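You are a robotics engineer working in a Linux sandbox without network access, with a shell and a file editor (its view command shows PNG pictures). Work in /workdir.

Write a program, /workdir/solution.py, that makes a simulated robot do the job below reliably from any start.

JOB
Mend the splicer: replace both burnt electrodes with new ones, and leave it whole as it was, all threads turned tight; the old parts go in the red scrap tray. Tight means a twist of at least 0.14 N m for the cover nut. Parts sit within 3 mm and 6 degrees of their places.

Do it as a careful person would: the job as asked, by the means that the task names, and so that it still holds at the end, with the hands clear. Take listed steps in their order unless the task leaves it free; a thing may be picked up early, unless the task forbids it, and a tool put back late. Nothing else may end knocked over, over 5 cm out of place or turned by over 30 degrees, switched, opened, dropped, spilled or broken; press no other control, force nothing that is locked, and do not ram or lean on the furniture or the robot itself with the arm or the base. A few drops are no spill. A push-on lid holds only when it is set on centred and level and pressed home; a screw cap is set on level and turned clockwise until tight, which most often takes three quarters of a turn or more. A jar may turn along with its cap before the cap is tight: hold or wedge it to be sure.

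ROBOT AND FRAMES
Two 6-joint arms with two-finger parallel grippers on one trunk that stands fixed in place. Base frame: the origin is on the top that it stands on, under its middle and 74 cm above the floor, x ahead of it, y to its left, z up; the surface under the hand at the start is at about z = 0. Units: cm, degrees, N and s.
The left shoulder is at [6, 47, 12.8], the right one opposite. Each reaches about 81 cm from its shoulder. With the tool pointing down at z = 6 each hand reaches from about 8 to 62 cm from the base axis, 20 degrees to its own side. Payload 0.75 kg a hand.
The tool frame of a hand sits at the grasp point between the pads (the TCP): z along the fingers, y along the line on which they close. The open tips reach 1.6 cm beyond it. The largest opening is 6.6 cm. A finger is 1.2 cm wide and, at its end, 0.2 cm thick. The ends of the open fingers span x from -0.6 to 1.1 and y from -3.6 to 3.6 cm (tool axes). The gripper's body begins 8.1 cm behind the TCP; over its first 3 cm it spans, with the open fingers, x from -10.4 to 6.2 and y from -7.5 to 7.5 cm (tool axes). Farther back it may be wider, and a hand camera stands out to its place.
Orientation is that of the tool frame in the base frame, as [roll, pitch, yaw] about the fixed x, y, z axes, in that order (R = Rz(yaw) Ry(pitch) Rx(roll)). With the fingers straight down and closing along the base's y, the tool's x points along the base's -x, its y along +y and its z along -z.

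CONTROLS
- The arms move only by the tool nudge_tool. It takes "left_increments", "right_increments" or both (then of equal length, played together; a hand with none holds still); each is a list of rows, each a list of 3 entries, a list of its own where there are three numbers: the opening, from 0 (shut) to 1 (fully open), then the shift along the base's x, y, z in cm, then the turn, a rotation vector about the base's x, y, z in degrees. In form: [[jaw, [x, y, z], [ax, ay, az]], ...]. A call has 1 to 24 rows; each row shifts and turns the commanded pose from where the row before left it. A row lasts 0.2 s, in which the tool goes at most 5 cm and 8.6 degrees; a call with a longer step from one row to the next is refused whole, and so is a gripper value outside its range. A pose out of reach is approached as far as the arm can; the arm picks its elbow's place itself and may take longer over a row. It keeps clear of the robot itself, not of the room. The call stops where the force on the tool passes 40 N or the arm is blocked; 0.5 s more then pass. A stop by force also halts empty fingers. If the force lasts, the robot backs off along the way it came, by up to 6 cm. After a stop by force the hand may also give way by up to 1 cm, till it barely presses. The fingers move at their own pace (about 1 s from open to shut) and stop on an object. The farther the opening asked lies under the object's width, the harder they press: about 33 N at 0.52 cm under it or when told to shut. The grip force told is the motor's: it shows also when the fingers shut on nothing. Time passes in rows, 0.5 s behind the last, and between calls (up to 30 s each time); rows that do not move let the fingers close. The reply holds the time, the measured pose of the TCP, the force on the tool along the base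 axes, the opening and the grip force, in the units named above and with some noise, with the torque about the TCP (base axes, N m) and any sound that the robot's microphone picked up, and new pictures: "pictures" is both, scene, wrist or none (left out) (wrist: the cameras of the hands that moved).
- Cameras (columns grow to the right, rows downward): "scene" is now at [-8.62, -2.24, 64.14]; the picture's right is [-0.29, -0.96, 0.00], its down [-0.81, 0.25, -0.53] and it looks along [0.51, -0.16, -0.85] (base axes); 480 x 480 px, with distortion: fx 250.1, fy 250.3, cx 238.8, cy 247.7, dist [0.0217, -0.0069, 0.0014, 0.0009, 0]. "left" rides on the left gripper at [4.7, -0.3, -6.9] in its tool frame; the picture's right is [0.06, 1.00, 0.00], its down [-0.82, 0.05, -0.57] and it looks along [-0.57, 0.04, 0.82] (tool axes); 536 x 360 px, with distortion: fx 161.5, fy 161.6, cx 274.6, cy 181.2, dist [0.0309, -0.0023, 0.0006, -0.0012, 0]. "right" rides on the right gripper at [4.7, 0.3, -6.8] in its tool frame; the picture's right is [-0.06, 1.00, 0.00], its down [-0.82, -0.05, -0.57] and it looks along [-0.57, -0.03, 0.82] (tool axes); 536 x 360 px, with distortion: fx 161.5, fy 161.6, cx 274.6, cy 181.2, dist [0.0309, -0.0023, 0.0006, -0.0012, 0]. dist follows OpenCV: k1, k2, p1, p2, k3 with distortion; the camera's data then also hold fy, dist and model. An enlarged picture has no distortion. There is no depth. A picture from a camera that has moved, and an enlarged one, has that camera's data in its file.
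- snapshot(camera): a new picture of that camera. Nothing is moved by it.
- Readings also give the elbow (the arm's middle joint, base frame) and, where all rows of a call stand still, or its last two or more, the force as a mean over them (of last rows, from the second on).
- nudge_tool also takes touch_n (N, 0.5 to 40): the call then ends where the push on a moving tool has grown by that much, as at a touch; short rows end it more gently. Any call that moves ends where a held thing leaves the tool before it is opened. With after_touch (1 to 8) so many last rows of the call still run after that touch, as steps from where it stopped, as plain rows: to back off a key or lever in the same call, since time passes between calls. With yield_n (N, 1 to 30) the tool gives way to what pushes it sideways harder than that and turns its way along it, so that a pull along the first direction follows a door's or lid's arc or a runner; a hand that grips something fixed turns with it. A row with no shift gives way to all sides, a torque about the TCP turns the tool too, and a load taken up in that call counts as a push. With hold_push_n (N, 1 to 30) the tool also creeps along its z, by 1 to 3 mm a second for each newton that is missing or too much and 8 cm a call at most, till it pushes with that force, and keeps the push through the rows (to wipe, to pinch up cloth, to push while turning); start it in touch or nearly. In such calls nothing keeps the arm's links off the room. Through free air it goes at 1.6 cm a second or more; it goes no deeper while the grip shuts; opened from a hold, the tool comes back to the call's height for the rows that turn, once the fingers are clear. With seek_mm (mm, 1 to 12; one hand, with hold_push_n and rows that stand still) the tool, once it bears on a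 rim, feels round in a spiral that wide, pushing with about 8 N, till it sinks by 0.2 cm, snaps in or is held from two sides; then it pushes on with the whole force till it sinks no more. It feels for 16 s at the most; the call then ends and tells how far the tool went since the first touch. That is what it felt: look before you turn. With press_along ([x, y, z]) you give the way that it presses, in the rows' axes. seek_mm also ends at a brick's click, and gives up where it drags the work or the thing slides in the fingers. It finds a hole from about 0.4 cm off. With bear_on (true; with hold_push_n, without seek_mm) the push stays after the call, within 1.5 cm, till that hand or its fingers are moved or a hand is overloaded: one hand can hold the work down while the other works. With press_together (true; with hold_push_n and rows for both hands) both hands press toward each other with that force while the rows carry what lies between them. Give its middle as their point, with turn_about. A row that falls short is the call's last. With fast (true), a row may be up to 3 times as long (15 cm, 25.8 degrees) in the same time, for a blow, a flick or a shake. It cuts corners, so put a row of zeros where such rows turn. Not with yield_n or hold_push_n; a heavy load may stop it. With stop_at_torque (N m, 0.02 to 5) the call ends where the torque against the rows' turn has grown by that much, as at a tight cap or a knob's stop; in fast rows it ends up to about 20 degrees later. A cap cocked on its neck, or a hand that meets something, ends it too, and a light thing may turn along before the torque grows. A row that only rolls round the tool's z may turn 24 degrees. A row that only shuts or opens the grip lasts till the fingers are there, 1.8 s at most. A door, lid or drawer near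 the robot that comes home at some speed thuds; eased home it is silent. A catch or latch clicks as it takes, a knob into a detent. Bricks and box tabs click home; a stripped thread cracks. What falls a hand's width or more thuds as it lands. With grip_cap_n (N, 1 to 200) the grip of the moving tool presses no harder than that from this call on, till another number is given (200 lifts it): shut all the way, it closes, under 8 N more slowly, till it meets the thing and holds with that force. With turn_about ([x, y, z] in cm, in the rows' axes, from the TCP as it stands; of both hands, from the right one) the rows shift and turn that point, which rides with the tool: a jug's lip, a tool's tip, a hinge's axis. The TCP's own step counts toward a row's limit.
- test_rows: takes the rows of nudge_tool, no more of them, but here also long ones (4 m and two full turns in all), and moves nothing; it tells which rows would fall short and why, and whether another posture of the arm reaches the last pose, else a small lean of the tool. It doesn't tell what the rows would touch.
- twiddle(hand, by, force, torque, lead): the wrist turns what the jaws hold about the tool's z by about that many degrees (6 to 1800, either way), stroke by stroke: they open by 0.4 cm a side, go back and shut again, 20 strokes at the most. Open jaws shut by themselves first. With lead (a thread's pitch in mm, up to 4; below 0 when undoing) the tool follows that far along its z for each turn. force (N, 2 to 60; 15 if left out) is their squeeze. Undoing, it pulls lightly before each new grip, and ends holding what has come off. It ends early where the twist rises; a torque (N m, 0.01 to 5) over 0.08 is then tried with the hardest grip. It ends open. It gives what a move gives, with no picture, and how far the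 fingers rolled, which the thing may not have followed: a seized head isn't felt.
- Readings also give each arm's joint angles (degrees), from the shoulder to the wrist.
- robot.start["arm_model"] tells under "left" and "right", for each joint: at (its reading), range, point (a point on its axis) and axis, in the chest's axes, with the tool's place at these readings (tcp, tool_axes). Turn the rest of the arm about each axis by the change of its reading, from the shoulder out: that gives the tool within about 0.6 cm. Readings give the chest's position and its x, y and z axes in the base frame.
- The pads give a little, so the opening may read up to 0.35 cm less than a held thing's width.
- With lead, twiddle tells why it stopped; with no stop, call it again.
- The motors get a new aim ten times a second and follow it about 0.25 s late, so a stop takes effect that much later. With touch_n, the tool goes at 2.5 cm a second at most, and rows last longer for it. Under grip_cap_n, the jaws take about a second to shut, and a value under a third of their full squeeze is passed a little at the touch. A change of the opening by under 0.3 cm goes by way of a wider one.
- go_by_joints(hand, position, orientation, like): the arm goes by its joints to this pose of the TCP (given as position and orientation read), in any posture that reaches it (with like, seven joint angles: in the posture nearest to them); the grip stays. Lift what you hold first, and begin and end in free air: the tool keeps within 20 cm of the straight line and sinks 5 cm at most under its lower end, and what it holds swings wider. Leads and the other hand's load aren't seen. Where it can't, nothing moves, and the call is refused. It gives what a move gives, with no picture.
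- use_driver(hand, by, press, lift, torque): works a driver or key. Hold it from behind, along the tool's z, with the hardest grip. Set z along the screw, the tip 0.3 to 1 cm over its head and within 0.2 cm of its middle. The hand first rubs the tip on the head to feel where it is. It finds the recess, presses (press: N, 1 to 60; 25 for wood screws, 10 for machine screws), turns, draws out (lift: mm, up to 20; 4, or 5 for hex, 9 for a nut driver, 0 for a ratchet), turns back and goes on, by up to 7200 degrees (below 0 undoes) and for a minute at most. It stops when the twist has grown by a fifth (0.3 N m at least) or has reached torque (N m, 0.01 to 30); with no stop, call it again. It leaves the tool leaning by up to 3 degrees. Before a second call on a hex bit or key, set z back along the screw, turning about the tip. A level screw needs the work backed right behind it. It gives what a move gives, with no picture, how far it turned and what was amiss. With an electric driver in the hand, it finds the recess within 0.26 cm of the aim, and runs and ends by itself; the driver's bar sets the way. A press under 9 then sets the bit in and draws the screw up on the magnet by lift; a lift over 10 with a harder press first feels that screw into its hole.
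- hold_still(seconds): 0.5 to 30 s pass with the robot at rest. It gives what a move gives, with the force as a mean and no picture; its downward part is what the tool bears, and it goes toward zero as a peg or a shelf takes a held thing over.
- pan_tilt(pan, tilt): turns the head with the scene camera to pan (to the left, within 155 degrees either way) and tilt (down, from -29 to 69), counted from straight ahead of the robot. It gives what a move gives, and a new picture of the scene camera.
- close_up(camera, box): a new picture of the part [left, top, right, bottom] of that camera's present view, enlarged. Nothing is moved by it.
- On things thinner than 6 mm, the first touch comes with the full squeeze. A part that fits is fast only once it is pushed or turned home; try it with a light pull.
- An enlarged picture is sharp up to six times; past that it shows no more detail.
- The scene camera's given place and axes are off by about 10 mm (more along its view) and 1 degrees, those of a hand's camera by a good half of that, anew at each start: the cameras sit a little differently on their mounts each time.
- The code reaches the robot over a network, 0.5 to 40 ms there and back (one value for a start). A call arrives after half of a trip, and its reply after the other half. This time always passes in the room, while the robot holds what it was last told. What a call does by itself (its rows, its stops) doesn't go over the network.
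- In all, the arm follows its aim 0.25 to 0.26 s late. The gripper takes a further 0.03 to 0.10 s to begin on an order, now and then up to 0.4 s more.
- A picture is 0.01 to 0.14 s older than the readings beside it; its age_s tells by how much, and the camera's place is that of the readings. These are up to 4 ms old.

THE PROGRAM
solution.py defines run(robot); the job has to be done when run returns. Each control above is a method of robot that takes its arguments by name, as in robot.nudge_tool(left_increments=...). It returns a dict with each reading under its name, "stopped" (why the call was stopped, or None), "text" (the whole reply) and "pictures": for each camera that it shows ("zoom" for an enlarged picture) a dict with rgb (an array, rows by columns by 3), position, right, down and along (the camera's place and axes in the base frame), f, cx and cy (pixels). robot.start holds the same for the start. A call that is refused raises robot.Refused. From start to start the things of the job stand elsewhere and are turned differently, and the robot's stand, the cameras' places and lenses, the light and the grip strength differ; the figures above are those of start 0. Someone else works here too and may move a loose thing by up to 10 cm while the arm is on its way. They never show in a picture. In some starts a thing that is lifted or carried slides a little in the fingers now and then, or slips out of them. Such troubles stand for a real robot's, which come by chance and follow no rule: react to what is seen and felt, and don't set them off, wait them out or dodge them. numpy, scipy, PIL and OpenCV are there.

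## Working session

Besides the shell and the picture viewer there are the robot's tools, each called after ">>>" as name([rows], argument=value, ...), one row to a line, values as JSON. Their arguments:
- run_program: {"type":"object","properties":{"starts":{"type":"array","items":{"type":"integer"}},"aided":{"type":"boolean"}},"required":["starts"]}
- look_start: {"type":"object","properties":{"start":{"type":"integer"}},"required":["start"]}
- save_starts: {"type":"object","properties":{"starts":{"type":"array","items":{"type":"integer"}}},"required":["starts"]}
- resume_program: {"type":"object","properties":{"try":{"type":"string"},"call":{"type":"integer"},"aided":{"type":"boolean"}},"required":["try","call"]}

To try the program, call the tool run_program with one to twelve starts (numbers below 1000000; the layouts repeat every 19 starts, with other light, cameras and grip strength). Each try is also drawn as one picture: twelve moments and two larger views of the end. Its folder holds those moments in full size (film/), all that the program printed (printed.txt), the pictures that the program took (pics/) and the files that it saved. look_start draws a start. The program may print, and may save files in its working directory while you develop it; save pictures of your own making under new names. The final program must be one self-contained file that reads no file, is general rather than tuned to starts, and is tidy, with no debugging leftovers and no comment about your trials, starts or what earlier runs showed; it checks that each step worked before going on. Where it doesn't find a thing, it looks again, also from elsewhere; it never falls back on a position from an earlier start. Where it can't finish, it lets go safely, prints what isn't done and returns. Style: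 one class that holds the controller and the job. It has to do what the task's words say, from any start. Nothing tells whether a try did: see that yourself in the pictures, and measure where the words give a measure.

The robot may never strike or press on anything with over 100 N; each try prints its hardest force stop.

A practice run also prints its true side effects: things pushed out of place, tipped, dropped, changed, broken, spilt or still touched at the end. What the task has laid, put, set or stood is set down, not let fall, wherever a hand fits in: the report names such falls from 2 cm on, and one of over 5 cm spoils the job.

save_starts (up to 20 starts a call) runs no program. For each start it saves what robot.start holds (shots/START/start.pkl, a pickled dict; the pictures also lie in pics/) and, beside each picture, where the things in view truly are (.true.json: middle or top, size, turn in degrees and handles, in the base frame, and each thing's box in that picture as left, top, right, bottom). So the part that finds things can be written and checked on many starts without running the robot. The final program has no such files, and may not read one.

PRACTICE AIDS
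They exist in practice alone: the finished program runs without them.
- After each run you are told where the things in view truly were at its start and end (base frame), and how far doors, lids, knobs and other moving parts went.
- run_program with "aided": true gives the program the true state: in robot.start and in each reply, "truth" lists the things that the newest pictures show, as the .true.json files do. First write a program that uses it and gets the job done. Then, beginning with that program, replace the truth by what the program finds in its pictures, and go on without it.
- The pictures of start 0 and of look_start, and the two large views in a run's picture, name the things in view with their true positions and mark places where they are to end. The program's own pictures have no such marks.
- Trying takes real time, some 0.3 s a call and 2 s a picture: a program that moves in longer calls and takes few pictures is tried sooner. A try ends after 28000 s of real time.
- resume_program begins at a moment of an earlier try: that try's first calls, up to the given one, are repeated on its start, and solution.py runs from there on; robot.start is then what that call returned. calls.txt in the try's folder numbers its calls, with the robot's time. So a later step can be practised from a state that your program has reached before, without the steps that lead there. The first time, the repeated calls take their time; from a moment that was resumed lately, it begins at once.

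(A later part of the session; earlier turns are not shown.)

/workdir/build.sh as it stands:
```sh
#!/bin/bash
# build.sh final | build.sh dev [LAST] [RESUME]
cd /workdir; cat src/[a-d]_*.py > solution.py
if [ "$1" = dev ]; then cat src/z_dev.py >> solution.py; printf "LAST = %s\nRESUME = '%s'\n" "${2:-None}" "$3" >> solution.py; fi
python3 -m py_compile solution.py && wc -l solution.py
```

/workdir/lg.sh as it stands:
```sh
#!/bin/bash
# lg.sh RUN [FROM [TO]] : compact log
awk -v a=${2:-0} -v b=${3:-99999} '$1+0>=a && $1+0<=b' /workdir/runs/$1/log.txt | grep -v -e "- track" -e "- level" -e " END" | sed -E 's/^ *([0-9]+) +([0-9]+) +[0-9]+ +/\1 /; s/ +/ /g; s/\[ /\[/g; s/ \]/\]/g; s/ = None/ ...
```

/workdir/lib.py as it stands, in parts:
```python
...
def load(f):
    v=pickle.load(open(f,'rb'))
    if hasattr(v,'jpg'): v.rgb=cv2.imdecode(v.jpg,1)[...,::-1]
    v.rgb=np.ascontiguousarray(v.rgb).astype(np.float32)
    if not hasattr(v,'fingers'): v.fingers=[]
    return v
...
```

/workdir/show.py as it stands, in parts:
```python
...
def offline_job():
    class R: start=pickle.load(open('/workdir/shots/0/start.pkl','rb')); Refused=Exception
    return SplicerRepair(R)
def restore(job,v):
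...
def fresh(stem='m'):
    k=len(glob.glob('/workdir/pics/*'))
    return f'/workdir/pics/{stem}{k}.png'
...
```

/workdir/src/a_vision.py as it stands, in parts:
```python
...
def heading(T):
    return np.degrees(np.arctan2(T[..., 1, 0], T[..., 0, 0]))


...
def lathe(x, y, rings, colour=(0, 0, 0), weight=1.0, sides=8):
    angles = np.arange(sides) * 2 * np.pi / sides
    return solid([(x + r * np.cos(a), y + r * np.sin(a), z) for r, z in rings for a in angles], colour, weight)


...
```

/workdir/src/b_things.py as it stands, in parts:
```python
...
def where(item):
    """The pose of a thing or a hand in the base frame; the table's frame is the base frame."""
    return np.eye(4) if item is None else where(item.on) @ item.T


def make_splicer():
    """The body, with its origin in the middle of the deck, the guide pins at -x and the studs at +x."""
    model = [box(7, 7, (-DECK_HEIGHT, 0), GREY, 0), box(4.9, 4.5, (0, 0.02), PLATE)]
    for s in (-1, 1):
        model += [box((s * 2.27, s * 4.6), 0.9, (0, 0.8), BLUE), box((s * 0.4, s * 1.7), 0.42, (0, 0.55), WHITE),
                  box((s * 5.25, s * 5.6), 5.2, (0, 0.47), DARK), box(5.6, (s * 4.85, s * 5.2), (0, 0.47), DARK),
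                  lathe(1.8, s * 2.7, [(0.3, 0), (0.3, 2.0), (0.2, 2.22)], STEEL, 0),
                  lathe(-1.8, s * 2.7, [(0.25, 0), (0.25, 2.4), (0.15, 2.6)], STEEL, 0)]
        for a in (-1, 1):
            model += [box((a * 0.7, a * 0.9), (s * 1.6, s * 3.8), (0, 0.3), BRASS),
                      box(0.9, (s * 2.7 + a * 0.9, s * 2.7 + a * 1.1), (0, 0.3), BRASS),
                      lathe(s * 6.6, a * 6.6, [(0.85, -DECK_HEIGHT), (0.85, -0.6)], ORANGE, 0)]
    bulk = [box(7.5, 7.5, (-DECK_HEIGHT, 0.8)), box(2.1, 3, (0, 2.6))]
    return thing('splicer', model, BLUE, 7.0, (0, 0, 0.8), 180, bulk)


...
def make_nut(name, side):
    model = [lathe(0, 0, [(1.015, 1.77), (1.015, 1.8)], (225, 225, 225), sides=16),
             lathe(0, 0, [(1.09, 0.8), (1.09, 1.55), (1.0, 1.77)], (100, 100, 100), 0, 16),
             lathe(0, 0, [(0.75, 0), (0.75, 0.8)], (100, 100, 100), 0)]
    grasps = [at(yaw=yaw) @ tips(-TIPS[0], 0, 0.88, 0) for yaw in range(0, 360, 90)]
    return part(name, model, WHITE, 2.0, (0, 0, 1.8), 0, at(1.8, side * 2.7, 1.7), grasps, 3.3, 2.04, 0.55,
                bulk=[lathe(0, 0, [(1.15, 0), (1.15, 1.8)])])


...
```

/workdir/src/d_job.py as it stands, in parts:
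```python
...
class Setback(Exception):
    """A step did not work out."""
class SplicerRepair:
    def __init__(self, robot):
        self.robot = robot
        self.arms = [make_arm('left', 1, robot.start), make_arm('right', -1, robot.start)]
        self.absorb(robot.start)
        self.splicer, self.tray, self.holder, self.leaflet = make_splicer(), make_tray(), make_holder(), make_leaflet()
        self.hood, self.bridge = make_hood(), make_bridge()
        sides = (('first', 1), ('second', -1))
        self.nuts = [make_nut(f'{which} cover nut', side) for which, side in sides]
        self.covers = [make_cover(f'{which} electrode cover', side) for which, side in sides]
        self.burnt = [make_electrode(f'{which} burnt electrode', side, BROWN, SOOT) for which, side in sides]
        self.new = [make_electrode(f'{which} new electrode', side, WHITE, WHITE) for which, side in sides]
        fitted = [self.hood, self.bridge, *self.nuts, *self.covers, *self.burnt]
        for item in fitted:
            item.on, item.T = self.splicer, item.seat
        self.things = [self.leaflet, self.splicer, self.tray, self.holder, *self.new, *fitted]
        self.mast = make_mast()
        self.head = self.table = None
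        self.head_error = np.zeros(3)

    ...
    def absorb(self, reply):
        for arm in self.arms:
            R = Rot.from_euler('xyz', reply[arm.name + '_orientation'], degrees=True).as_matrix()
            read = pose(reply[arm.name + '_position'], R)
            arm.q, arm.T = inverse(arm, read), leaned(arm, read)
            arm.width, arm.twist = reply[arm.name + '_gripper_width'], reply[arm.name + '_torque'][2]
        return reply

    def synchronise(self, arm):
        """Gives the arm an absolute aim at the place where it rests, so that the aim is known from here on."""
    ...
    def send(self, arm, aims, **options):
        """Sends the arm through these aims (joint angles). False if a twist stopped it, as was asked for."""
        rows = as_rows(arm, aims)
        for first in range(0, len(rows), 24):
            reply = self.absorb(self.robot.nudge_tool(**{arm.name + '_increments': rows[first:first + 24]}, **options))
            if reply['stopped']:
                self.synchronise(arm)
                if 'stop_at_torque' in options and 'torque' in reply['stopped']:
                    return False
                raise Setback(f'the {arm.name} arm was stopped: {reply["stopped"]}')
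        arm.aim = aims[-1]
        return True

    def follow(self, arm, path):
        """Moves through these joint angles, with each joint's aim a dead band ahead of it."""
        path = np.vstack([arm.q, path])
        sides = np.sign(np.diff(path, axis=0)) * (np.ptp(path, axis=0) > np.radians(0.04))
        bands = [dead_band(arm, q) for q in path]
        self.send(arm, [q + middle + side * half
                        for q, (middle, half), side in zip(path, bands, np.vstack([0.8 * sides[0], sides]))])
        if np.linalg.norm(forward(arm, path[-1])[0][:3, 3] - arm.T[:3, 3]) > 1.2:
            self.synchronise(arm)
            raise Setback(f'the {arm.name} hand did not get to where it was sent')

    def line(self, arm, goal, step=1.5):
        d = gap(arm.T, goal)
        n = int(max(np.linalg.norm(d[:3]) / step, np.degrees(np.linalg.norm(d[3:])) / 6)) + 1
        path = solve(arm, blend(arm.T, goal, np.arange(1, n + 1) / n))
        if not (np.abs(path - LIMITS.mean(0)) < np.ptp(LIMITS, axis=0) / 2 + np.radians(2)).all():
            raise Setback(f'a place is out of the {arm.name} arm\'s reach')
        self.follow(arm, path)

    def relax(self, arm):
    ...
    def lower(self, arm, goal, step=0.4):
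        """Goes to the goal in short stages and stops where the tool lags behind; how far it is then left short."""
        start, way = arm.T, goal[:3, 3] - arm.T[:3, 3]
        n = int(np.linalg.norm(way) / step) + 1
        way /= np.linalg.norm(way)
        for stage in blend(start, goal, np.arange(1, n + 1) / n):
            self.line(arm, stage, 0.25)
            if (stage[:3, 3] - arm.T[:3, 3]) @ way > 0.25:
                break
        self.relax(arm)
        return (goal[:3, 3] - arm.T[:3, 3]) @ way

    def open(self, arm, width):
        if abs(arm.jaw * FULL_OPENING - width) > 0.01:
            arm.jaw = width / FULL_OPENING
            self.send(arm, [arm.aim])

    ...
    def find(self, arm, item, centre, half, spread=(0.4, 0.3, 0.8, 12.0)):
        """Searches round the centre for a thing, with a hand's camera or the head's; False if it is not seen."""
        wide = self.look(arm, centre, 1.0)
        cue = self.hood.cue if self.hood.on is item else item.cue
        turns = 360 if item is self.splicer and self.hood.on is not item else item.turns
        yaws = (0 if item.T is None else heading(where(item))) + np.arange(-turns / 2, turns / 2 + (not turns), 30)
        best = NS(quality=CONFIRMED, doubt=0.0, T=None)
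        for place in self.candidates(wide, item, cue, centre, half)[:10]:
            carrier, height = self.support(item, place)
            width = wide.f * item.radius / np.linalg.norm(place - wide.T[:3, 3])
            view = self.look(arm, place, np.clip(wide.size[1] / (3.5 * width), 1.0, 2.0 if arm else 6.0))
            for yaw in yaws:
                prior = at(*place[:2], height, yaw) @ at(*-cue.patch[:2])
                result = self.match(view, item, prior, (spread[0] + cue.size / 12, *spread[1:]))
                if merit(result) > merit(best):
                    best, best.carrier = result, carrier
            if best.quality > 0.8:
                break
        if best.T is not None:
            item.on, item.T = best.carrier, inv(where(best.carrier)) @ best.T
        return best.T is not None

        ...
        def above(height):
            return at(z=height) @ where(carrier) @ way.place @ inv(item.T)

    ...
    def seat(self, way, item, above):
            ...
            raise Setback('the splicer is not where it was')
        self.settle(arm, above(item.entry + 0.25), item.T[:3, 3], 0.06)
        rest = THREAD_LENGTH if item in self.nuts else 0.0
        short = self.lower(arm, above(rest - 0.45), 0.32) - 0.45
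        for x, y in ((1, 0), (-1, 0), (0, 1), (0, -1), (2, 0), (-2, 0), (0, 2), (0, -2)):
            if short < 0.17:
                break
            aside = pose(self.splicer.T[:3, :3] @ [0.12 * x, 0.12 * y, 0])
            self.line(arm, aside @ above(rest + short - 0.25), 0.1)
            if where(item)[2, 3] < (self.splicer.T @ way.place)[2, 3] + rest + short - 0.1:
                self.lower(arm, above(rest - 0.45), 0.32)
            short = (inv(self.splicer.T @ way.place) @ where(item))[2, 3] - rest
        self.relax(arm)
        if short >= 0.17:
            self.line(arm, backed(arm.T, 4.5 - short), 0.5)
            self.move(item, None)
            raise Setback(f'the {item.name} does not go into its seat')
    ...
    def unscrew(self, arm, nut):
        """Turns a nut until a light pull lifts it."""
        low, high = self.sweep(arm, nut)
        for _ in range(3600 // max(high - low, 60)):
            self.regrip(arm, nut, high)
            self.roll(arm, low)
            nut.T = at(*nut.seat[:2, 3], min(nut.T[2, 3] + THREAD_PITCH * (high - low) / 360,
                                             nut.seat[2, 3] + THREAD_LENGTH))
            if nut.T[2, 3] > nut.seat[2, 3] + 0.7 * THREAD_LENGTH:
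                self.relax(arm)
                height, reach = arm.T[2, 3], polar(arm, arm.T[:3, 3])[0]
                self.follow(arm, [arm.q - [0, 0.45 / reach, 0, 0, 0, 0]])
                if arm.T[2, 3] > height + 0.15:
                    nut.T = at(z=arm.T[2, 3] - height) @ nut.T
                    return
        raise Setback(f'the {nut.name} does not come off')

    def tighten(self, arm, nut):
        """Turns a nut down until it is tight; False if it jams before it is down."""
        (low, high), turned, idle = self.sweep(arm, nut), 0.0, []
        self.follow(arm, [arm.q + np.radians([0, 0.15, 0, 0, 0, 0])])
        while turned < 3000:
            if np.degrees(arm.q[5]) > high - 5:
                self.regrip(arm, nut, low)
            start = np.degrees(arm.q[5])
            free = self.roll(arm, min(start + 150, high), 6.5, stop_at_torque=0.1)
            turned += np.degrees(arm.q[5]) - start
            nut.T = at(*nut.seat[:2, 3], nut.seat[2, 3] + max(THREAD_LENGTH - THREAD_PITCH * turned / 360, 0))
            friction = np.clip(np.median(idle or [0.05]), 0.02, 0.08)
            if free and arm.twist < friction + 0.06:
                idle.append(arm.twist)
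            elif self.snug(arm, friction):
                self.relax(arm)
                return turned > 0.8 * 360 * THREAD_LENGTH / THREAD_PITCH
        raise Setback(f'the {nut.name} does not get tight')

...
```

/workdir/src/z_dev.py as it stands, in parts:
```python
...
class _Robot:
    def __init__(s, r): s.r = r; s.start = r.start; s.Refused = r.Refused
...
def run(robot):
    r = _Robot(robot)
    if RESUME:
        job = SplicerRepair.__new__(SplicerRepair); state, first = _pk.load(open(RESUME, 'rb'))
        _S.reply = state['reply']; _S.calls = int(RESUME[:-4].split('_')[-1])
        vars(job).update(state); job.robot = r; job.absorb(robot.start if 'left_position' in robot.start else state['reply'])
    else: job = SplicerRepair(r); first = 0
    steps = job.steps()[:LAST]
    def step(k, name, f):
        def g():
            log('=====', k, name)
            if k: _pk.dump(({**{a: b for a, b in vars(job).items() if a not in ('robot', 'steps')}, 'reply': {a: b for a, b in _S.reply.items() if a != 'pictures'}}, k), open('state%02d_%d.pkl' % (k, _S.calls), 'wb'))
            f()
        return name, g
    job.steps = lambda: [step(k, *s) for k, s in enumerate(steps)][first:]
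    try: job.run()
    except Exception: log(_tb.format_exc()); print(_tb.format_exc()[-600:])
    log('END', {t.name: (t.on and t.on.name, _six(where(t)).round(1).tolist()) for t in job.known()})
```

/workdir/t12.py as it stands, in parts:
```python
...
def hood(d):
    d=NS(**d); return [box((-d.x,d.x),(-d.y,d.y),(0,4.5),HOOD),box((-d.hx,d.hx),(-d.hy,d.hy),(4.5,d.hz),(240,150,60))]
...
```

```bash
cd /workdir && python3 - <<'EOF'
def sub(p,a,b):
    s=open(p).read(); assert s.count(a)==1,(p,a,s.count(a)); open(p,'w').write(s.replace(a,b))
sub('src/b_things.py','''lathe(0, 0, [(1.015, 1.77), (1.015, 1.8)], (225, 225, 225), sides=16),
             lathe(0, 0, [(1.09, 0.8), (1.09, 1.55), (1.0, 1.77)], (100, 100, 100), 0, 16),''','''lathe(0, 0, [(1.09, 1.66), (1.0, 1.8)], (200, 200, 200), sides=16),
             lathe(0, 0, [(1.09, 0.8), (1.09, 1.66)], (100, 100, 100), 0, 16),''')
sub('src/b_things.py',"BLUE, 7.0, (0, 0, 0.8)","BLUE, 11.0, (0, 0, 0.8)")
J='src/d_job.py'
sub(J,'''    def follow(self, arm, path):
        """Moves through these joint angles, with each joint's aim a dead band ahead of it."""''','''    def follow(self, arm, path, gain=0.45):
        """Moves through these joint angles, with each joint's aim a dead band ahead of it. The true aim drifts from
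        the one that is reckoned, so this share of what is missing at the end is put down to that."""''')
sub(J,'''            raise Setback(f'the {arm.name} hand did not get to where it was sent')

    def line(self, arm, goal, step=1.5):''','''            raise Setback(f'the {arm.name} hand did not get to where it was sent')
        arm.aim = arm.aim - gain * (path[-1] - arm.q)

    def line(self, arm, goal, step=1.5, gain=0.45):''')
sub(J,"        self.follow(arm, path)\n","        self.follow(arm, path, gain)\n")
sub(J,"self.line(arm, stage, 0.25)","self.line(arm, stage, 0.25, 0.25)")
sub(J,"above(rest + short - 0.25), 0.1)","above(rest + short - 0.25), 0.1, 0)")
sub(J,"[arm.q - [0, 0.45 / reach, 0, 0, 0, 0]])","[arm.q - [0, 0.45 / reach, 0, 0, 0, 0]], 0)")
sub(J,"[arm.q + np.radians([0, 0.15, 0, 0, 0, 0])])","[arm.q + np.radians([0, 0.15, 0, 0, 0, 0])], 0)")
sub(J,'''        turns = 360 if item is self.splicer and self.hood.on is not item else item.turns
        yaws = (0 if item.T is None else heading(where(item))) + np.arange(-turns / 2, turns / 2 + (not turns), 30)
''','''        turns = sorted(np.arange(-item.turns / 2, item.turns / 2, 30), key=abs) or [0]
        yaws = np.add(turns, 0 if item.T is None else heading(where(item)))
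''')
sub(J,'''                    best, best.carrier = result, carrier
            if best.quality > 0.8:
                break
''','''                    best, best.carrier = result, carrier
                if best.quality > 0.92:
                    break
            if best.quality > 0.8:
                break
''')
sub(J,"        self.absorb(robot.start)\n","        self.absorb(robot.start)\n        for arm in self.arms:\n            self.synchronise(arm)\n")
sub(J,"            self.synchronise(arm)\n            home =","            home =")
D='src/z_dev.py'
sub(D,"        vars(job).update(state); job.robot = r;","""        fresh = SplicerRepair.__new__(SplicerRepair); fresh.synchronise = lambda arm: None
        fresh.__init__(NS(start=_pk.load(open('/workdir/shots/0/start.pkl', 'rb'))))
        for old, new in zip(state['things'], fresh.things): vars(old).update({k: v for k, v in vars(new).items() if k not in ('T', 'on', 'seat')})
        vars(job).update({k: v for k, v in vars(fresh).items() if k != 'synchronise'})
        vars(job).update(state); job.robot = r;""")
sub('show.py',"    return SplicerRepair(R)","    job=SplicerRepair.__new__(SplicerRepair); job.synchronise=lambda arm: None; job.__init__(R); return job")
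EOF
ls runs/032_start19/*.pkl; ./build.sh dev None /workdir/runs/032_start19/state06_328.pkl
```

```text
runs/032_start19/state01_41.pkl
runs/032_start19/state02_70.pkl
runs/032_start19/state03_73.pkl
runs/032_start19/state04_99.pkl
runs/032_start19/state05_212.pkl
runs/032_start19/state06_328.pkl
1460 solution.py
```

>>> resume_program(try="032_start19", call=328, aided=true)

```text
start 19: the program ran to its end; ended at 1304 s after 599 calls; force stops 0; side effects: none; picture: runs/036_start19/film.png
truly, at the start (base frame, cm): splicer body middle [18.7, 2.2, 6.3], turned -89.0 degrees; new electrode middle [11.6, -15.7, 0.6], turned -150.0 degrees; new electrode middle [24.8, -9.0, 0.6], turned -50.0 degrees; wind hood middle [18.8, 2.2, 12.9], turned -89.0 degrees; red scrap tray top [19.5, -27.0, 0.4], turned -90.0 degrees; leaflet middle [39.8, -12.6, 13.3], turned -91.0 degrees; red scrap tray middle [19.5, -27.0, 1.3], turned -90.0 degrees; electrode holder middle [6.0, -23.5, 0.5], turned -90.0 degrees
truly, at the end (base frame, cm): splicer body middle [18.6, 2.3, 6.3], turned -90.0 degrees; wind hood middle [18.7, 2.3, 13.0], turned -90.0 degrees; burnt electrode middle [20.9, -24.0, 1.0], turned -90.0 degrees; burnt electrode middle [19.1, -28.5, 1.0], turned 44.0 degrees; red scrap tray top [19.5, -26.9, 0.4], turned -90.0 degrees; red scrap tray middle [19.5, -26.9, 1.3], turned -90.0 degrees; leaflet middle [39.8, -12.6, 13.3], turned -91.0 degrees
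```

```bash
cd /workdir; ./lg.sh 036_start19 0 640 | grep -v "travel\|> move\|> pick\|> put\|- plan\|< p" | cut -c1-130 | sed -E 's/(settle|lower) (left|right) \[[^]]*\]/\1 \2/; s/match v/v/' | head -170
```

```text
328 ===== 6 take off the first el cover
332 v1 splicer q 0.95 d 0.1 [19.19 2.37 10.19 -0.25 -0.21 -88.64] shift [0.02 -0.08 0.03]
332 v1 first el cover q 0.96 d 0.2 [21.91 2.47 10.11 -0.05 0.02 -88.64] shift [0.01 -0. -0.08]
334 v2 splicer q 0.89 d 0.3 [19.19 2.37 10.17 0.32 0.24 -88.78] shift [-0.01 -0.03 -0.02]
334 v2 first el cover q 0.98 d 0.1 [21.9 2.42 10.1 -0.3 -0.39 -88.82] shift [0.01 0.02 0.01]
335 - settle left calls 1 err [-0.03 0.03 0.01]
339 - lower left 0.50 = -0.16 calls 4 err [0.07 0.06 0.16]
342 - settle left calls 3 err [-0. 0.01 0.1]
344 - shut left first el cover 0.20 w 5.22 tw 0.05 q5 -72.1 lag -0.11 z 12.42
354 - lower left = 1.15 calls 5 err [-0.16 0.08 -1.14]
358 v3 first el cover q 1.00 d 0.1 [33.31 31.99 0.01 0.36 -0.01 -179.43] shift [0.14 0.07 0.06]
358 ===== 7 take off the second el cover
362 v4 splicer q 0.94 d 0.4 [19.25 2.41 10.23 -0.4 -0.36 -88.73] shift [0.06 0.06 0.06]
362 v4 second el cover q 0.95 d 0.2 [16.56 2.41 10.16 0.09 0.11 91.28] shift [0.02 -0. -0.07]
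364 v5 splicer q 0.89 d 0.5 [19.22 2.45 10.23 -0.18 0.51 -88.83] shift [-0.03 -0.02 0.]
364 v5 second el cover q 0.98 d 0.2 [16.58 2.4 10.14 -0.47 -0.16 91.08] shift [0.02 0.02 -0.03]
364 - settle left calls 0 err [0.07 -0.07 -0.06]
368 - lower left 0.50 = -0.12 calls 4 err [-0. 0.03 0.11]
368 - settle left calls 0 err [-0. 0.03 0.11]
370 - shut left second el cover 0.20 w 5.22 tw 0.00 q5 -77.7 lag -0.10 z 12.42
380 - lower left = 1.25 calls 5 err [-0.11 0.08 -1.25]
384 v6 second el cover q 1.00 d 0.4 [42.14 23.08 0.01 0.43 -0.32 0.52] shift [0.03 0.16 -0.03]
384 ===== 8 scrap the first burnt el
390 v7 splicer q 0.96 d 2.3 [18.86 2.69 10.07 0.89 0.58 -91.58] shift [-0.38 0.25 -0.18]
390 v7 first burnt el q 0.95 d 0.0 [21.55 2.47 10.12 -0.02 0.01 -91.37] shift [0.02 -0.02 0.03]
392 v8 splicer q 0.93 d 0.3 [18.86 2.52 10.07 0.01 -0.26 -91.14] shift [0.03 -0.04 -0.01]
392 v8 first burnt el q 0.94 d 0.1 [21.55 2.45 10.12 -0.06 0.32 -91.35] shift [-0.02 -0.02 0.]
393 - settle right calls 1 err [0.01 -0.03 0.08]
397 - lower right 0.50 = -0.09 calls 4 err [-0.12 -0.07 0.09]
399 - settle right calls 2 err [-0.06 0.08 0.1]
401 - shut right first burnt el 0.20 w 1.50 tw -0.02 q5 -15.0 lag -0.08 z 12.52
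406 v9 scrap tray q 0.97 d 3.8 [19.99 -26.59 -0.28 0.94 0.28 -90.38] shift [-0.35 0.62 0.72]
407 follow1 z 5.67
412 - lower right = 1.49 calls 4 err [-0.04 -0.11 -1.49]
416 v10 scrap tray q 0.98 d 0.4 [20.03 -26.62 -0.28 0.57 0.1 -90.33] shift [0.04 -0.03 -0.01]
416 v10 first burnt el q 0.84 d 0.5 [19.98 -28.96 0.55 0.65 0.55 -137.14] shift [-0.06 0.14 0.16]
416 ===== 9 scrap the second burnt el
421 v11 splicer q 0.92 d 0.3 [18.88 2.43 10.09 0.13 0.41 -91.34] shift [0.03 -0.1 0.01]
421 v11 second burnt el q 0.91 d 0.0 [16.2 2.44 10.13 0.07 -0.09 88.61] shift [-0.01 -0.01 0.03]
423 v12 splicer q 0.89 d 0.2 [18.89 2.43 10.09 -0.26 -0.13 -91.06] shift [-0.01 0.04 -0.02]
423 v12 second burnt el q 0.91 d 0.0 [16.21 2.48 10.13 0.09 -0.27 89.2] shift [0.01 -0.01 0.01]
424 - settle right calls 1 err [-0.04 0.04 0.08]
428 - lower right 0.50 = -0.39 calls 4 err [-0.03 0.03 0.39]
433 - settle right calls 5 err [0.05 0. 0.16]
435 - shut right second burnt el 0.20 w 1.50 tw -0.03 q5 -9.8 lag 0.04 z 12.48
440 v13 scrap tray q 1.00 d 0.0 [19.91 -26.58 -0.32 0.48 0.05 -90.32] shift [-0.11 0.04 -0.04]
446 - lower right = 1.55 calls 4 err [-0.12 -0.2 -1.55]
450 v14 scrap tray q 1.00 d 0.1 [19.94 -26.55 -0.32 0.18 0.17 -90.33] shift [0.02 0.03 -0.]
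450 v14 second burnt el q 0.96 d 0.2 [20.35 -23.79 0.51 0.28 -0.39 90.37] shift [0.27 -0.05 0.07]
450 ===== 10 fit the first new el
454 v15 el holder q 0.95 d 0.1 [6.13 -23.17 -0.05 0.24 0.05 -90.27] shift [-0.21 0.13 -0.03]
454 v15 first new el q 1.00 d 0.4 [11.34 -14.65 0.15 -0.12 0.13 29.49] shift [-0.21 0.19 0.18]
456 v16 first new el q 0.99 d 0.4 [11.28 -14.7 0.12 -0.18 0.56 29.65] shift [-0.06 -0.05 -0.02]
457 - settle right calls 1 err [-0.04 -0.02 0.09]
461 - lower right 0.50 = -0.10 calls 4 err [0.02 0.16 0.09]
462 - settle right calls 1 err [-0.01 0.04 -0.02]
464 - shut right first new el 0.20 w 1.50 tw 0.09 q5 -125.2 lag 0.16 z 2.65
465 > seat first new el 
468 v17 splicer q 0.91 d 0.1 [18.86 2.54 10.09 0.05 -0.29 -91.39] shift [-0.04 0.09 0.]
470 v18 first new el q 0.77 d 0.4 [21.51 2.46 11.12 -0.89 -1.5 -91.36] shift [-0.04 -0.01 0.08]
470 v18 splicer q 0.91 d 0.2 [18.86 2.59 10.09 -0.28 -0.1 -91.18] shift [0.02 0.02 -0.01]
471 follow1 z 13.33
472 follow1 z 13.28
473 follow1 z 13.37
474 follow1 z 13.24
475 follow1 z 13.27
476 follow1 z 13.34
477 follow1 z 13.44
478 follow1 z 13.43
478 - settle right [0.39 -0.03 2.45] 0.06 calls 8 err [-0.03 -0.01 -0.04]
481 follow1 z 12.83
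484 - lower right 0.32 = 0.50 calls 6 err [-0.04 0.03 -0.49]
485 < seat = True 
488 v19 splicer q 0.91 d 0.1 [18.84 2.57 10.1 -0.13 -0.06 -91.17] shift [-0.01 -0.02 0.01]
488 v19 first new el q 0.95 d 0.3 [21.59 2.53 10.13 0.71 0.79 -92.14] shift [0.01 0.04 -0.02]
489 ===== 11 fit the second new el
493 v20 second new el q 0.91 d 0.3 [24.03 -9.6 -0.07 -0.13 -0. 129.39] shift [-0.53 -0.24 -0.02]
495 v21 second new el q 0.92 d 0.2 [23.98 -9.55 -0.11 0. -0.06 129.71] shift [-0.05 0.05 -0.04]
496 - settle right calls 1 err [0.01 0. -0.01]
500 - lower right 0.50 = 0.02 calls 4 err [0.2 0.21 -0.01]
502 - settle right calls 2 err [0.06 -0.01 -0.01]
504 - shut right second new el 0.50 w 1.50 tw -0.10 q5 -93.7 lag -0.12 z 2.41
509 follow1 z 2.80
512 - lower right = 1.18 calls 5 err [0. -0.19 -1.18]
516 v22 second new el q 0.97 d 0.2 [17.98 -12.72 -0.04 0.35 -0.1 88.58] shift [-0.02 0.08 -0.03]
521 v23 second new el q 0.95 d 0.6 [18.42 -12.71 0.2 0.25 -0.02 89.37] shift [0.43 0.01 0.24]
523 v24 second new el q 0.96 d 0.4 [18.38 -12.73 0.12 0.04 0.21 89.72] shift [-0.04 -0.02 -0.08]
524 - settle right calls 1 err [-0.04 -0.09 0.08]
528 - lower right 0.50 = -0.20 calls 4 err [0.01 0.15 0.19]
529 - settle right calls 1 err [-0.02 0. -0.03]
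531 - shut right second new el 0.20 w 1.50 tw -0.03 q5 163.6 lag 0.40 z 2.60
532 > seat second new el 
534 v25 splicer q 0.94 d 0.6 [18.91 2.42 10.09 0.41 0.63 -91.28] shift [0.06 -0.15 -0.01]
536 v26 second new el q 0.93 d 0.4 [16.19 2.43 10.98 -0.38 -0.27 88.09] shift [-0.01 -0.08 -0.07]
536 v26 splicer q 0.90 d 0.5 [18.86 2.35 10.08 0.37 0.23 -91.09] shift [-0.07 0.01 -0.01]
537 follow1 z 13.22
538 follow1 z 13.63
539 follow1 z 13.26
540 follow1 z 13.54
540 - settle right [0.18 -0.02 2.55] 0.06 calls 4 err [-0.04 0.04 -0.06]
542 follow1 z 12.98
544 follow1 z 12.61
546 - lower right 0.32 = 0.42 calls 6 err [-0.01 -0.03 -0.42]
547 < seat = True 
550 v27 splicer q 0.88 d 0.0 [18.88 2.35 10.07 0.31 0.31 -90.97] shift [0.02 -0. -0.01]
550 v27 second new el q 0.96 d 0.4 [16.22 2.42 10.07 -0.25 -0.03 88.11] shift [0.03 0. 0.03]
551 ===== 12 put back the first el cover
557 v28 first el cover q 1.00 d 0.3 [33.32 32.04 -0. 0.72 0.63 -179.4] shift [0.01 0.05 -0.01]
559 v29 first el cover q 0.99 d 0.4 [33.26 31.96 0. 1.06 0.43 -179.59] shift [-0.07 -0.07 0.01]
560 - settle left calls 1 err [-0.03 0.07 -0.03]
564 - lower left 0.50 = -0.00 calls 4 err [-0.03 -0.16 -0.01]
565 - settle left calls 1 err [-0.03 0.01 0.08]
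567 - shut left first el cover 0.20 w 5.22 tw 0.03 q5 59.0 lag 0.02 z 2.32
568 > seat first el cover 
571 v30 splicer q 0.95 d 0.7 [19.27 2.41 10.17 0.21 -0.28 -88.69] shift [0.39 0.09 0.1]
572 follow1 z 15.47
573 v31 first el cover q 0.98 d 0.3 [22.16 2.56 13.17 0.08 0.72 -88.49] shift [0.05 0.05 0.02]
573 v31 splicer q 0.93 d 0.1 [19.22 2.4 10.16 -0.04 -0.09 -88.72] shift [-0.01 -0.02 -0.03]
574 follow1 z 15.34
575 follow1 z 15.16
576 follow1 z 15.41
577 follow1 z 15.38
578 follow1 z 15.28
579 follow1 z 15.30
579 - settle left [0.26 0.01 2.3] 0.06 calls 6 err [0.05 0.03 0.01]
584 follow1 z 13.81
586 follow1 z 13.16
590 - lower left 0.32 = 0.77 calls 11 err [0.02 0.09 -0.77]
595 - lower left 0.32 = 0.40 calls 3 err [-0.06 0.04 -0.4]
596 < seat = True 
599 v32 splicer q 0.88 d 0.1 [19.2 2.38 10.16 0.04 0.09 -88.84] shift [-0.03 -0.02 0.01]
599 v32 first el cover q 0.98 d 0.1 [21.99 2.44 10.1 0.14 -0.34 -89.06] shift [0.03 0.06 -0.02]
600 ===== 13 put back the second el cover
604 v33 second el cover q 0.99 d 0.0 [42.13 23.05 0. 0.4 -0.44 0.63] shift [-0.01 -0.03 -0.01]
606 v34 second el cover q 0.99 d 0.4 [42.07 22.98 0.02 0.16 -0.59 0.52] shift [-0.06 -0.07 0.02]
607 - settle left calls 1 err [0.04 -0.04 0.1]
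611 - lower left 0.50 = 0.02 calls 4 err [-0.04 0.04 -0.02]
611 - settle left calls 0 err [-0.04 0.04 -0.02]
613 - shut left second el cover 0.20 w 5.22 tw 0.04 q5 54.7 lag -0.21 z 2.47
614 > seat second el cover 
617 v35 splicer q 0.95 d 0.1 [19.26 2.44 10.22 0.08 -0.24 -88.74] shift [0.06 0.06 0.06]
619 v36 second el cover q 0.96 d 0.1 [16.54 2.38 13.22 0.55 -0.2 90.85] shift [-0.05 0.04 0.01]
619 v36 splicer q 0.96 d 0.2 [19.21 2.47 10.2 -0.29 0.2 -88.79] shift [-0.02 0.02 -0.02]
620 follow1 z 15.48
621 follow1 z 15.42
622 follow1 z 15.52
623 follow1 z 15.55
623 - settle left [0.33 0.01 2.45] 0.06 calls 4 err [0.01 -0.04 -0.04]
626 follow1 z 14.63
630 - lower left 0.32 = 1.79 calls 7 err [-0.04 0.03 -1.79]
633 follow1 z 12.85
634 follow1 z 12.83
637 - lower left 0.32 = 0.42 calls 6 err [0.04 -0.03 -0.42]
638 < seat = True 
```

View /workdir/runs/036_start19/film.png

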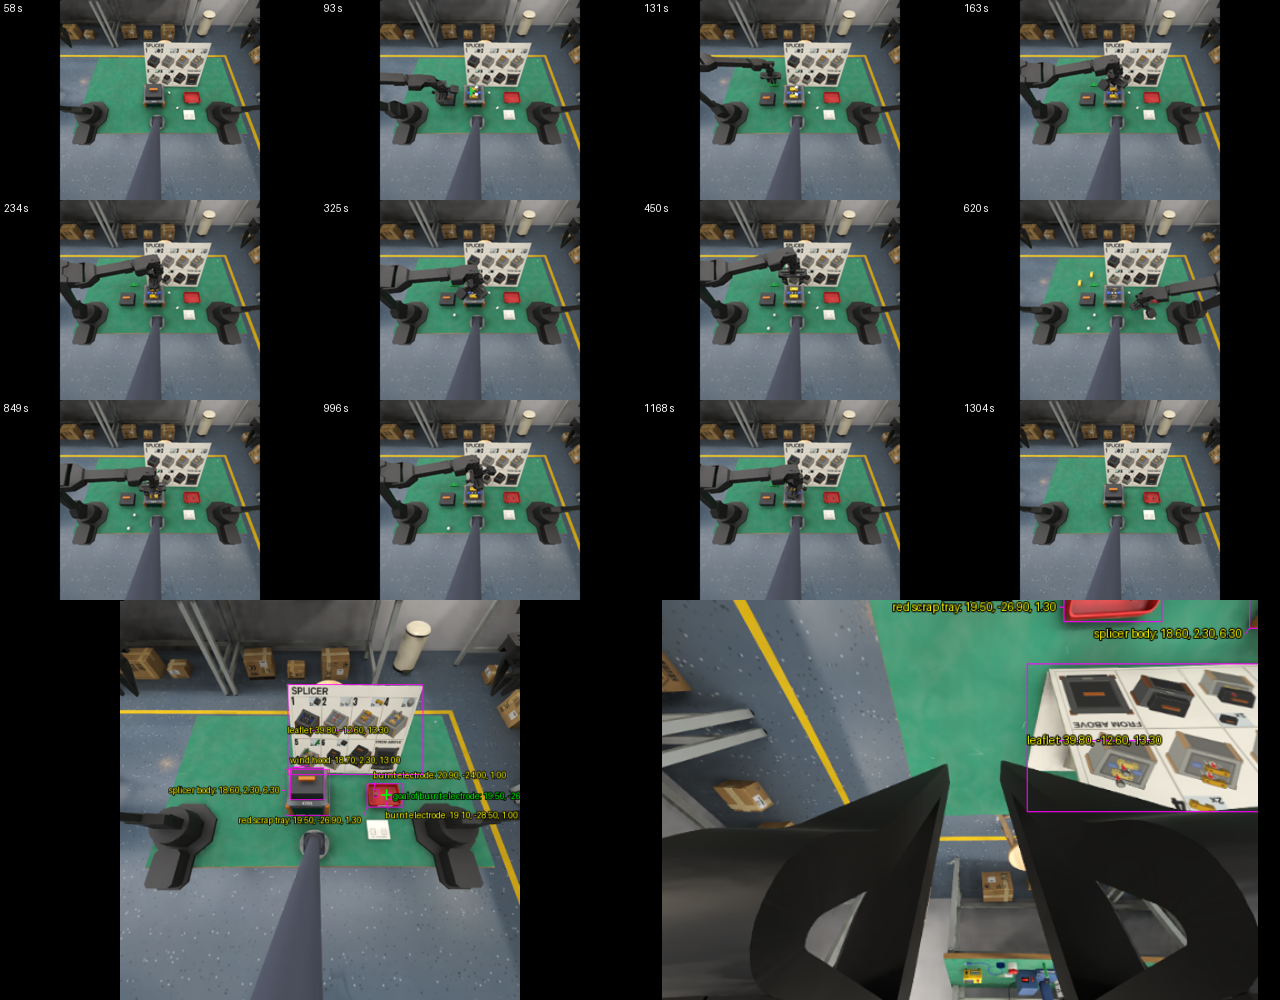

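```bash
cd /workdir && ./lg.sh 036_start19 641 | grep -v "travel\|> move\|> pick\|> put\|- plan\|< p\|follow1" | cut -c1-130 | sed -E 's/(settle|lower) (left|right) \[[^]]*\]/\1 \2/; s/match v/v/; s/\(0, 0, np.float64\(1.6\)\)//; s/- roll left/r/' | head -210
```

```text
641 v37 splicer q 0.92 d 0.2 [19.23 2.46 10.23 -0.52 0.34 -88.81] shift [0.02 -0.01 0.03]
641 v37 second el cover q 0.94 d 0.3 [16.56 2.46 10.14 -0.39 -0.27 91.2] shift [0.01 0.02 -0.09]
642 ===== 14 put back the first cover nut
647 v38 first cover nut q 0.96 d 2.1 [6.27 16.68 0.03 0.02 0.01 -89.8] shift [-0.04 -0.17 -0.58]
649 v39 first cover nut q 0.92 d 0.6 [6.19 16.66 0.16 0.06 0.02 -89.8] shift [-0.08 -0.03 0.13]
651 - settle left calls 2 err [-0.03 0.03 0.]
655 - lower left 0.50 = -0.07 calls 4 err [0.01 -0.02 0.07]
655 - settle left calls 0 err [0.01 -0.02 0.07]
657 - shut left first cover nut 0.20 w 2.05 tw -0.02 q5 -0.8 lag -0.00 z 2.59
658 > seat first cover nut 
660 r -150 = True w 2.05 tw 0.02 q5 -149.8 lag -0.19 z 18.78
661 v40 splicer q 0.88 d 1.1 [19.18 2.4 10.18 0.24 -0.88 -88.49] shift [-0.09 -0.06 -0.08]
663 v41 first cover nut q 0.81 d 0.0 [21.93 0.72 12.95 0.19 -0.4 78.99] shift [0.01 -0.01 -0.02]
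663 v41 splicer q 0.83 d 0.4 [19.1 2.45 10.23 -0.41 -0.05 -88.77] shift [0.03 -0.02 0.01]
665 - settle left [-0.01 0. 2.45] 0.06 calls 2 err [-0.03 -0. -0.01]
669 - lower left 0.32 = 0.32 calls 4 err [0.01 0.06 -0.32]
670 > tighten left first cover nut
672 r -0.01 6.50 = True w 2.05 tw 0.01 q5 -0.3 lag 0.24 z 14.70
673 r 149.75 6.50 = True w 2.05 tw 0.05 q5 149.4 lag 0.34 z 14.63
676 r -150 = True w 3.25 tw -0.02 q5 -149.5 lag -0.51 z 14.63
677 v42 splicer q 0.86 d 0.3 [19.08 2.45 10.17 -0.07 0.01 -88.61] shift [-0.02 0. -0.06]
678 - settle left  calls 1 err [-0.05 -0.02 0.05]
680 - shut left first cover nut w 2.03 tw 0.00 q5 -149.7 lag -0.00 z 14.32
681 r 0.33 6.50 = True w 2.03 tw 0.06 q5 0.0 lag 0.30 z 14.31
682 r 150 6.50 = True w 2.03 tw 0.06 q5 149.6 lag 0.43 z 14.24
685 r -150 = True w 3.34 tw -0.02 q5 -149.9 lag -0.05 z 14.28
686 v43 splicer q 0.86 d 0.0 [19.12 2.46 10.19 0.02 0.04 -88.66] shift [0.03 0.01 0.02]
686 - settle left  calls 0 err [0.02 0.01 0.09]
688 - shut left first cover nut w 2.03 tw 0.02 q5 -150.2 lag 0.21 z 14.29
689 r -0.16 6.50 = True w 2.03 tw 0.01 q5 -1.0 lag 0.80 z 14.25
690 r 149.04 6.50 = True w 2.03 tw 0.00 q5 148.7 lag 0.37 z 14.21
693 r -150 = True w 3.34 tw -0.01 q5 -149.8 lag -0.20 z 14.23
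694 v44 splicer q 0.86 d 0.0 [19.1 2.47 10.18 0.01 -0.01 -88.74] shift [-0.02 0.01 -0.01]
697 - settle left  calls 3 err [0.04 0.02 0.01]
699 - shut left first cover nut w 2.03 tw -0.01 q5 -149.6 lag 0.08 z 14.36
700 r 0.42 6.50 = True w 2.03 tw 0.06 q5 -0.5 lag 0.92 z 14.33
701 r 149.50 6.50 = True w 2.03 tw 0.04 q5 148.7 lag 0.75 z 14.31
704 r -150 = True w 3.34 tw -0.01 q5 -149.6 lag -0.35 z 14.29
705 v45 splicer q 0.87 d 0.1 [19.1 2.44 10.19 -0.04 -0.08 -88.37] shift [-0. -0.02 0.01]
705 - settle left  calls 0 err [0.01 0.02 0.09]
707 - shut left first cover nut w 2.05 tw 0.03 q5 -149.9 lag 0.28 z 14.30
708 r 0.08 6.50 = True w 2.05 tw 0.02 q5 -0.3 lag 0.38 z 14.26
709 r 149.69 6.50 = True w 2.05 tw 0.04 q5 149.1 lag 0.57 z 14.25
712 r -150 = True w 3.25 tw 0.00 q5 -149.8 lag -0.21 z 14.25
713 v46 splicer q 0.87 d 0.1 [19.12 2.47 10.21 0.08 0.07 -88.62] shift [0.03 0.02 0.01]
715 - settle left  calls 2 err [0.02 0.01 0.01]
717 - shut left first cover nut w 2.03 tw -0.01 q5 -150.1 lag -0.03 z 14.35
718 r -0.06 6.50 = True w 2.03 tw 0.03 q5 -0.4 lag 0.38 z 14.31
719 r 149.56 6.50 = True w 2.03 tw 0.08 q5 149.1 lag 0.44 z 14.27
722 r -150 = True w 3.34 tw 0.03 q5 -149.6 lag -0.38 z 14.32
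723 v47 splicer q 0.86 d 0.0 [19.11 2.46 10.18 -0.03 0. -88.41] shift [-0.01 0. -0.03]
730 - settle left  calls 7 err [-0.03 -0.02 0.12]
732 - shut left first cover nut w 2.03 tw -0.02 q5 -149.8 lag 0.17 z 14.26
733 STOP stopped in row 4 (left hand): the torque grew by the amount asked; the commanded pose is now the measured one
734 r 0.22 6.50 = False w 2.03 tw -0.02 q5 -133.2 lag 0.13 z 14.25
735 r -130.56 = True w 2.03 tw 0.19 q5 -131.9 lag 1.34 z 14.25
736 r -128.06 = True w 2.03 tw 0.24 q5 -129.6 lag 1.52 z 14.25
737 r -125.56 = True w 2.03 tw 0.27 q5 -127.5 lag 1.92 z 14.25
738 < tighten = True 
738 < seat = True 
741 v48 splicer q 0.89 d 0.2 [19.14 2.49 10.23 -0.01 0.26 -88.45] shift [0.03 0.03 0.05]
741 v48 first cover nut q 0.97 d 0.0 [21.9 0.74 11.93 -0.01 0.03 -88.46] shift [-0. -0.01 0.01]
742 ===== 15 put back the second cover nut
746 v49 second cover nut q 0.96 d 1.6 [-3.05 19.63 0.11 0.01 0.02 -89.59] shift [0.05 -0.15 -0.51]
748 v50 second cover nut q 0.93 d 0.3 [-3.11 19.62 0.2 0.05 0.03 -89.59] shift [-0.06 -0.01 0.1]
749 - settle left calls 1 err [0.03 -0.11 0.12]
753 - lower left 0.50 = -0.07 calls 4 err [-0.03 -0.08 0.07]
753 - settle left calls 0 err [-0.03 -0.08 0.07]
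755 - shut left second cover nut 0.20 w 2.03 tw -0.01 q5 -20.7 lag -0.25 z 2.62
756 > seat second cover nut 
759 r -150 = True w 2.01 tw 0.01 q5 -149.9 lag -0.13 z 18.73
760 v51 splicer q 0.88 d 0.1 [19.21 2.54 10.18 0.04 -0.26 -88.2] shift [0.05 0.06 -0.04]
762 v52 second cover nut q 0.77 d 0.0 [16.49 0.56 12.93 0.29 -0.03 72.53] shift [-0.01 0.02 -0.02]
762 v52 splicer q 0.81 d 0.2 [19.21 2.55 10.19 -0.11 0.29 -88.46] shift [0.03 -0. 0.01]
769 - settle left [-0.09 -0.02 2.44] 0.06 calls 7 err [0.09 0.04 -0.15]
773 - lower left 0.32 = 0.39 calls 4 err [0.04 0.06 -0.39]
774 > tighten left second cover nut
776 r -0.03 6.50 = True w 2.03 tw 0.02 q5 -0.5 lag 0.47 z 14.71
777 r 149.50 6.50 = True w 2.03 tw 0.06 q5 149.3 lag 0.20 z 14.66
780 r -150 = True w 3.34 tw 0.01 q5 -149.7 lag -0.29 z 14.53
781 v53 splicer q 0.82 d 0.1 [19.2 2.54 10.16 -0.23 0.23 -88.52] shift [-0.01 -0.01 -0.03]
788 - settle left  calls 7 err [-0.09 -0.06 0.]
790 - shut left second cover nut w 2.03 tw -0.01 q5 -149.8 lag -0.03 z 14.36
791 r 0.25 6.50 = True w 2.03 tw 0.04 q5 -0.4 lag 0.65 z 14.33
792 r 149.59 6.50 = True w 2.03 tw 0.05 q5 149.1 lag 0.48 z 14.29
795 r -150 = True w 3.34 tw -0.03 q5 -149.5 lag -0.49 z 14.44
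796 v54 splicer q 0.83 d 0.1 [19.23 2.54 10.17 -0.13 0.13 -88.57] shift [0.01 -0. -0.]
800 - settle left  calls 4 err [0.01 -0.04 0.07]
802 - shut left second cover nut w 2.03 tw 0.02 q5 -149.1 lag -0.04 z 14.33
803 r 0.89 6.50 = True w 2.03 tw 0.05 q5 0.4 lag 0.45 z 14.30
804 r 150 6.50 = True w 2.03 tw 0.03 q5 149.5 lag 0.52 z 14.26
807 r -150 = True w 3.33 tw -0.03 q5 -149.5 lag -0.46 z 14.31
808 v55 splicer q 0.81 d 0.1 [19.26 2.55 10.21 0.12 -0.15 -88.52] shift [0.01 0.01 0.03]
808 - settle left  calls 0 err [0. -0.06 0.07]
810 - shut left second cover nut w 2.05 tw 0.05 q5 -149.6 lag 0.09 z 14.32
811 r 0.36 6.50 = True w 2.05 tw 0.00 q5 -0.1 lag 0.51 z 14.32
812 r 149.85 6.50 = True w 2.05 tw 0.05 q5 149.2 lag 0.70 z 14.25
815 r -150 = True w 3.25 tw 0.02 q5 -149.8 lag -0.22 z 14.35
816 v56 splicer q 0.83 d 0.1 [19.2 2.56 10.2 -0.13 0.13 -88.56] shift [-0.05 0.01 -0.]
816 - settle left  calls 0 err [-0. -0.05 0.04]
818 - shut left second cover nut w 2.03 tw 0.00 q5 -149.9 lag 0.08 z 14.38
819 r 0.14 6.50 = True w 2.03 tw 0.03 q5 -0.2 lag 0.34 z 14.38
820 r 149.80 6.50 = True w 2.03 tw 0.03 q5 149.0 lag 0.79 z 14.32
823 r -150 = True w 3.34 tw -0.03 q5 -149.9 lag -0.07 z 14.45
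824 v57 splicer q 0.84 d 0.2 [19.19 2.61 10.2 0.04 -0.04 -89.06] shift [-0.02 0.05 -0.]
825 - settle left  calls 1 err [-0.04 0.06 -0.02]
827 - shut left second cover nut w 2.03 tw 0.03 q5 -150.0 lag -0.06 z 14.41
828 r 0.01 6.50 = True w 2.03 tw 0.02 q5 -0.6 lag 0.60 z 14.38
829 r 149.41 6.50 = True w 2.03 tw 0.04 q5 148.7 lag 0.67 z 14.33
832 r -150 = True w 3.34 tw -0.01 q5 -149.9 lag -0.08 z 14.34
833 v58 splicer q 0.83 d 0.1 [19.14 2.62 10.19 0.09 0.03 -89.15] shift [-0.05 0.02 -0.02]
834 - settle left  calls 1 err [0.01 0.05 0.]
836 - shut left second cover nut w 2.03 tw 0.02 q5 -150.1 lag 0.00 z 14.38
837 STOP stopped in row 7 (left hand): the torque grew by the amount asked; the commanded pose is now the measured one
838 r -0.14 6.50 = False w 2.03 tw 0.02 q5 -114.8 lag 0.09 z 14.37
839 r -112.18 = True w 2.03 tw 0.20 q5 -113.5 lag 1.31 z 14.37
840 r -109.68 = True w 2.03 tw 0.15 q5 -111.1 lag 1.44 z 14.37
841 r -107.18 = True w 2.03 tw 0.23 q5 -108.6 lag 1.37 z 14.37
842 r -104.68 = True w 2.03 tw 0.23 q5 -106.5 lag 1.79 z 14.37
843 r -102.18 = True w 2.03 tw 0.29 q5 -104.0 lag 1.80 z 14.37
844 < tighten = True 
844 < seat = True 
847 v59 splicer q 0.85 d 0.2 [19.17 2.62 10.22 0.33 -0.14 -89.1] shift [0.03 0. 0.04]
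847 v59 second cover nut q 0.97 d 0.0 [16.48 0.76 11.93 -0.03 0.01 -89.12] shift [0.01 -0.01 0.03]
848 ===== 16 put back the mirror bridge
853 v60 mirror bridge q 0.99 d 0.2 [33.11 19.93 0.09 0.2 0.1 -0.04] shift [-0. 0.06 -0.04]
855 v61 mirror bridge q 0.96 d 0.7 [33.09 19.88 0.08 0.73 -0.16 -0.18] shift [-0.02 -0.04 -0.01]
857 - settle left calls 2 err [-0. 0.02 0.08]
861 - lower left 0.50 = -0.01 calls 4 err [-0. -0.09 0.01]
861 - settle left calls 0 err [-0. -0.09 0.01]
863 - shut left mirror bridge 0.20 w 1.27 tw 0.00 q5 -46.6 lag 0.01 z 1.88
864 > seat mirror bridge 
867 v62 splicer q 0.95 d 0.5 [19.2 2.52 10.16 0.6 0.19 -88.95] shift [0.06 -0.09 -0.04]
869 v63 mirror bridge q 1.00 d 0.3 [19.2 2.39 13.13 0.35 -0.2 -88.84] shift [0.1 0. 0.03]
869 v63 splicer q 0.92 d 0.2 [19.15 2.43 10.17 0.28 0.11 -88.91] shift [-0.01 -0.01 -0.]
874 - settle left [0.05 0.01 1.77] 0.06 calls 5 err [0.02 0.01 -0.07]
881 - lower left 0.32 = 0.48 calls 7 err [-0.05 0.02 -0.47]
882 < seat = True 
885 v64 splicer q 0.94 d 0.3 [19.13 2.44 10.22 0.24 0.49 -88.95] shift [-0.01 0.01 0.06]
885 v64 mirror bridge q 1.00 d 0.2 [19.2 2.42 11.87 -0.02 -0.13 -89.25] shift [0. 0.03 -0.08]
886 ===== 17 put back the wind hood
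887 > sight_deck way(left cost 1.7 grasp [4.75 0. 0. 0.] to splicer [0. 0. 0.])
890 v65 splicer q 0.92 d 0.0 [19.18 2.38 10.19 -0.06 0.02 -88.79] shift [0.03 -0.02 -0.03]
892 v66 splicer q 0.91 d 0.1 [19.18 2.36 10.17 0.01 -0.22 -88.94] shift [-0.01 -0.02 -0.02]
895 v67 wind hood q 0.96 d 0.0 [18.09 22.8 -0.09 -0.86 -0.08 -90.2] shift [0.09 0.09 0.01]
897 v68 wind hood q 0.94 d 0.7 [18.09 22.82 -0.04 -0.72 -0.65 -90.25] shift [-0. 0.02 0.05]
898 - settle left calls 1 err [0.03 -0.06 0.05]
902 - lower left 0.50 = 0.02 calls 4 err [-0.03 -0.05 -0.02]
902 - settle left calls 0 err [-0.03 -0.05 -0.02]
904 - shut left wind hood 0.20 w 1.31 tw 0.04 q5 24.8 lag -0.09 z 6.33
905 > seat wind hood 
908 v69 wind hood q 0.58 d 0.4 [19.15 2.56 11.11 0.23 -0.02 -89.18] shift [0.04 0.08 -0.03]
915 - settle left [0.3 0.03 6.4] 0.06 calls 7 err [-0.03 -0.05 0.07]
920 - lower left 0.32 = 0.38 calls 5 err [-0.02 -0.08 -0.38]
921 < seat = True 
924 v70 splicer q 0.83 d 5.8 [19.3 2.51 10.35 1.35 -0.85 -89.63] shift [0.14 0.12 0.18]
924 v70 wind hood q 0.79 d 0.2 [19.09 2.53 10.31 -0.57 0.15 -89.12] shift [-0.04 -0.02 0.02]
```

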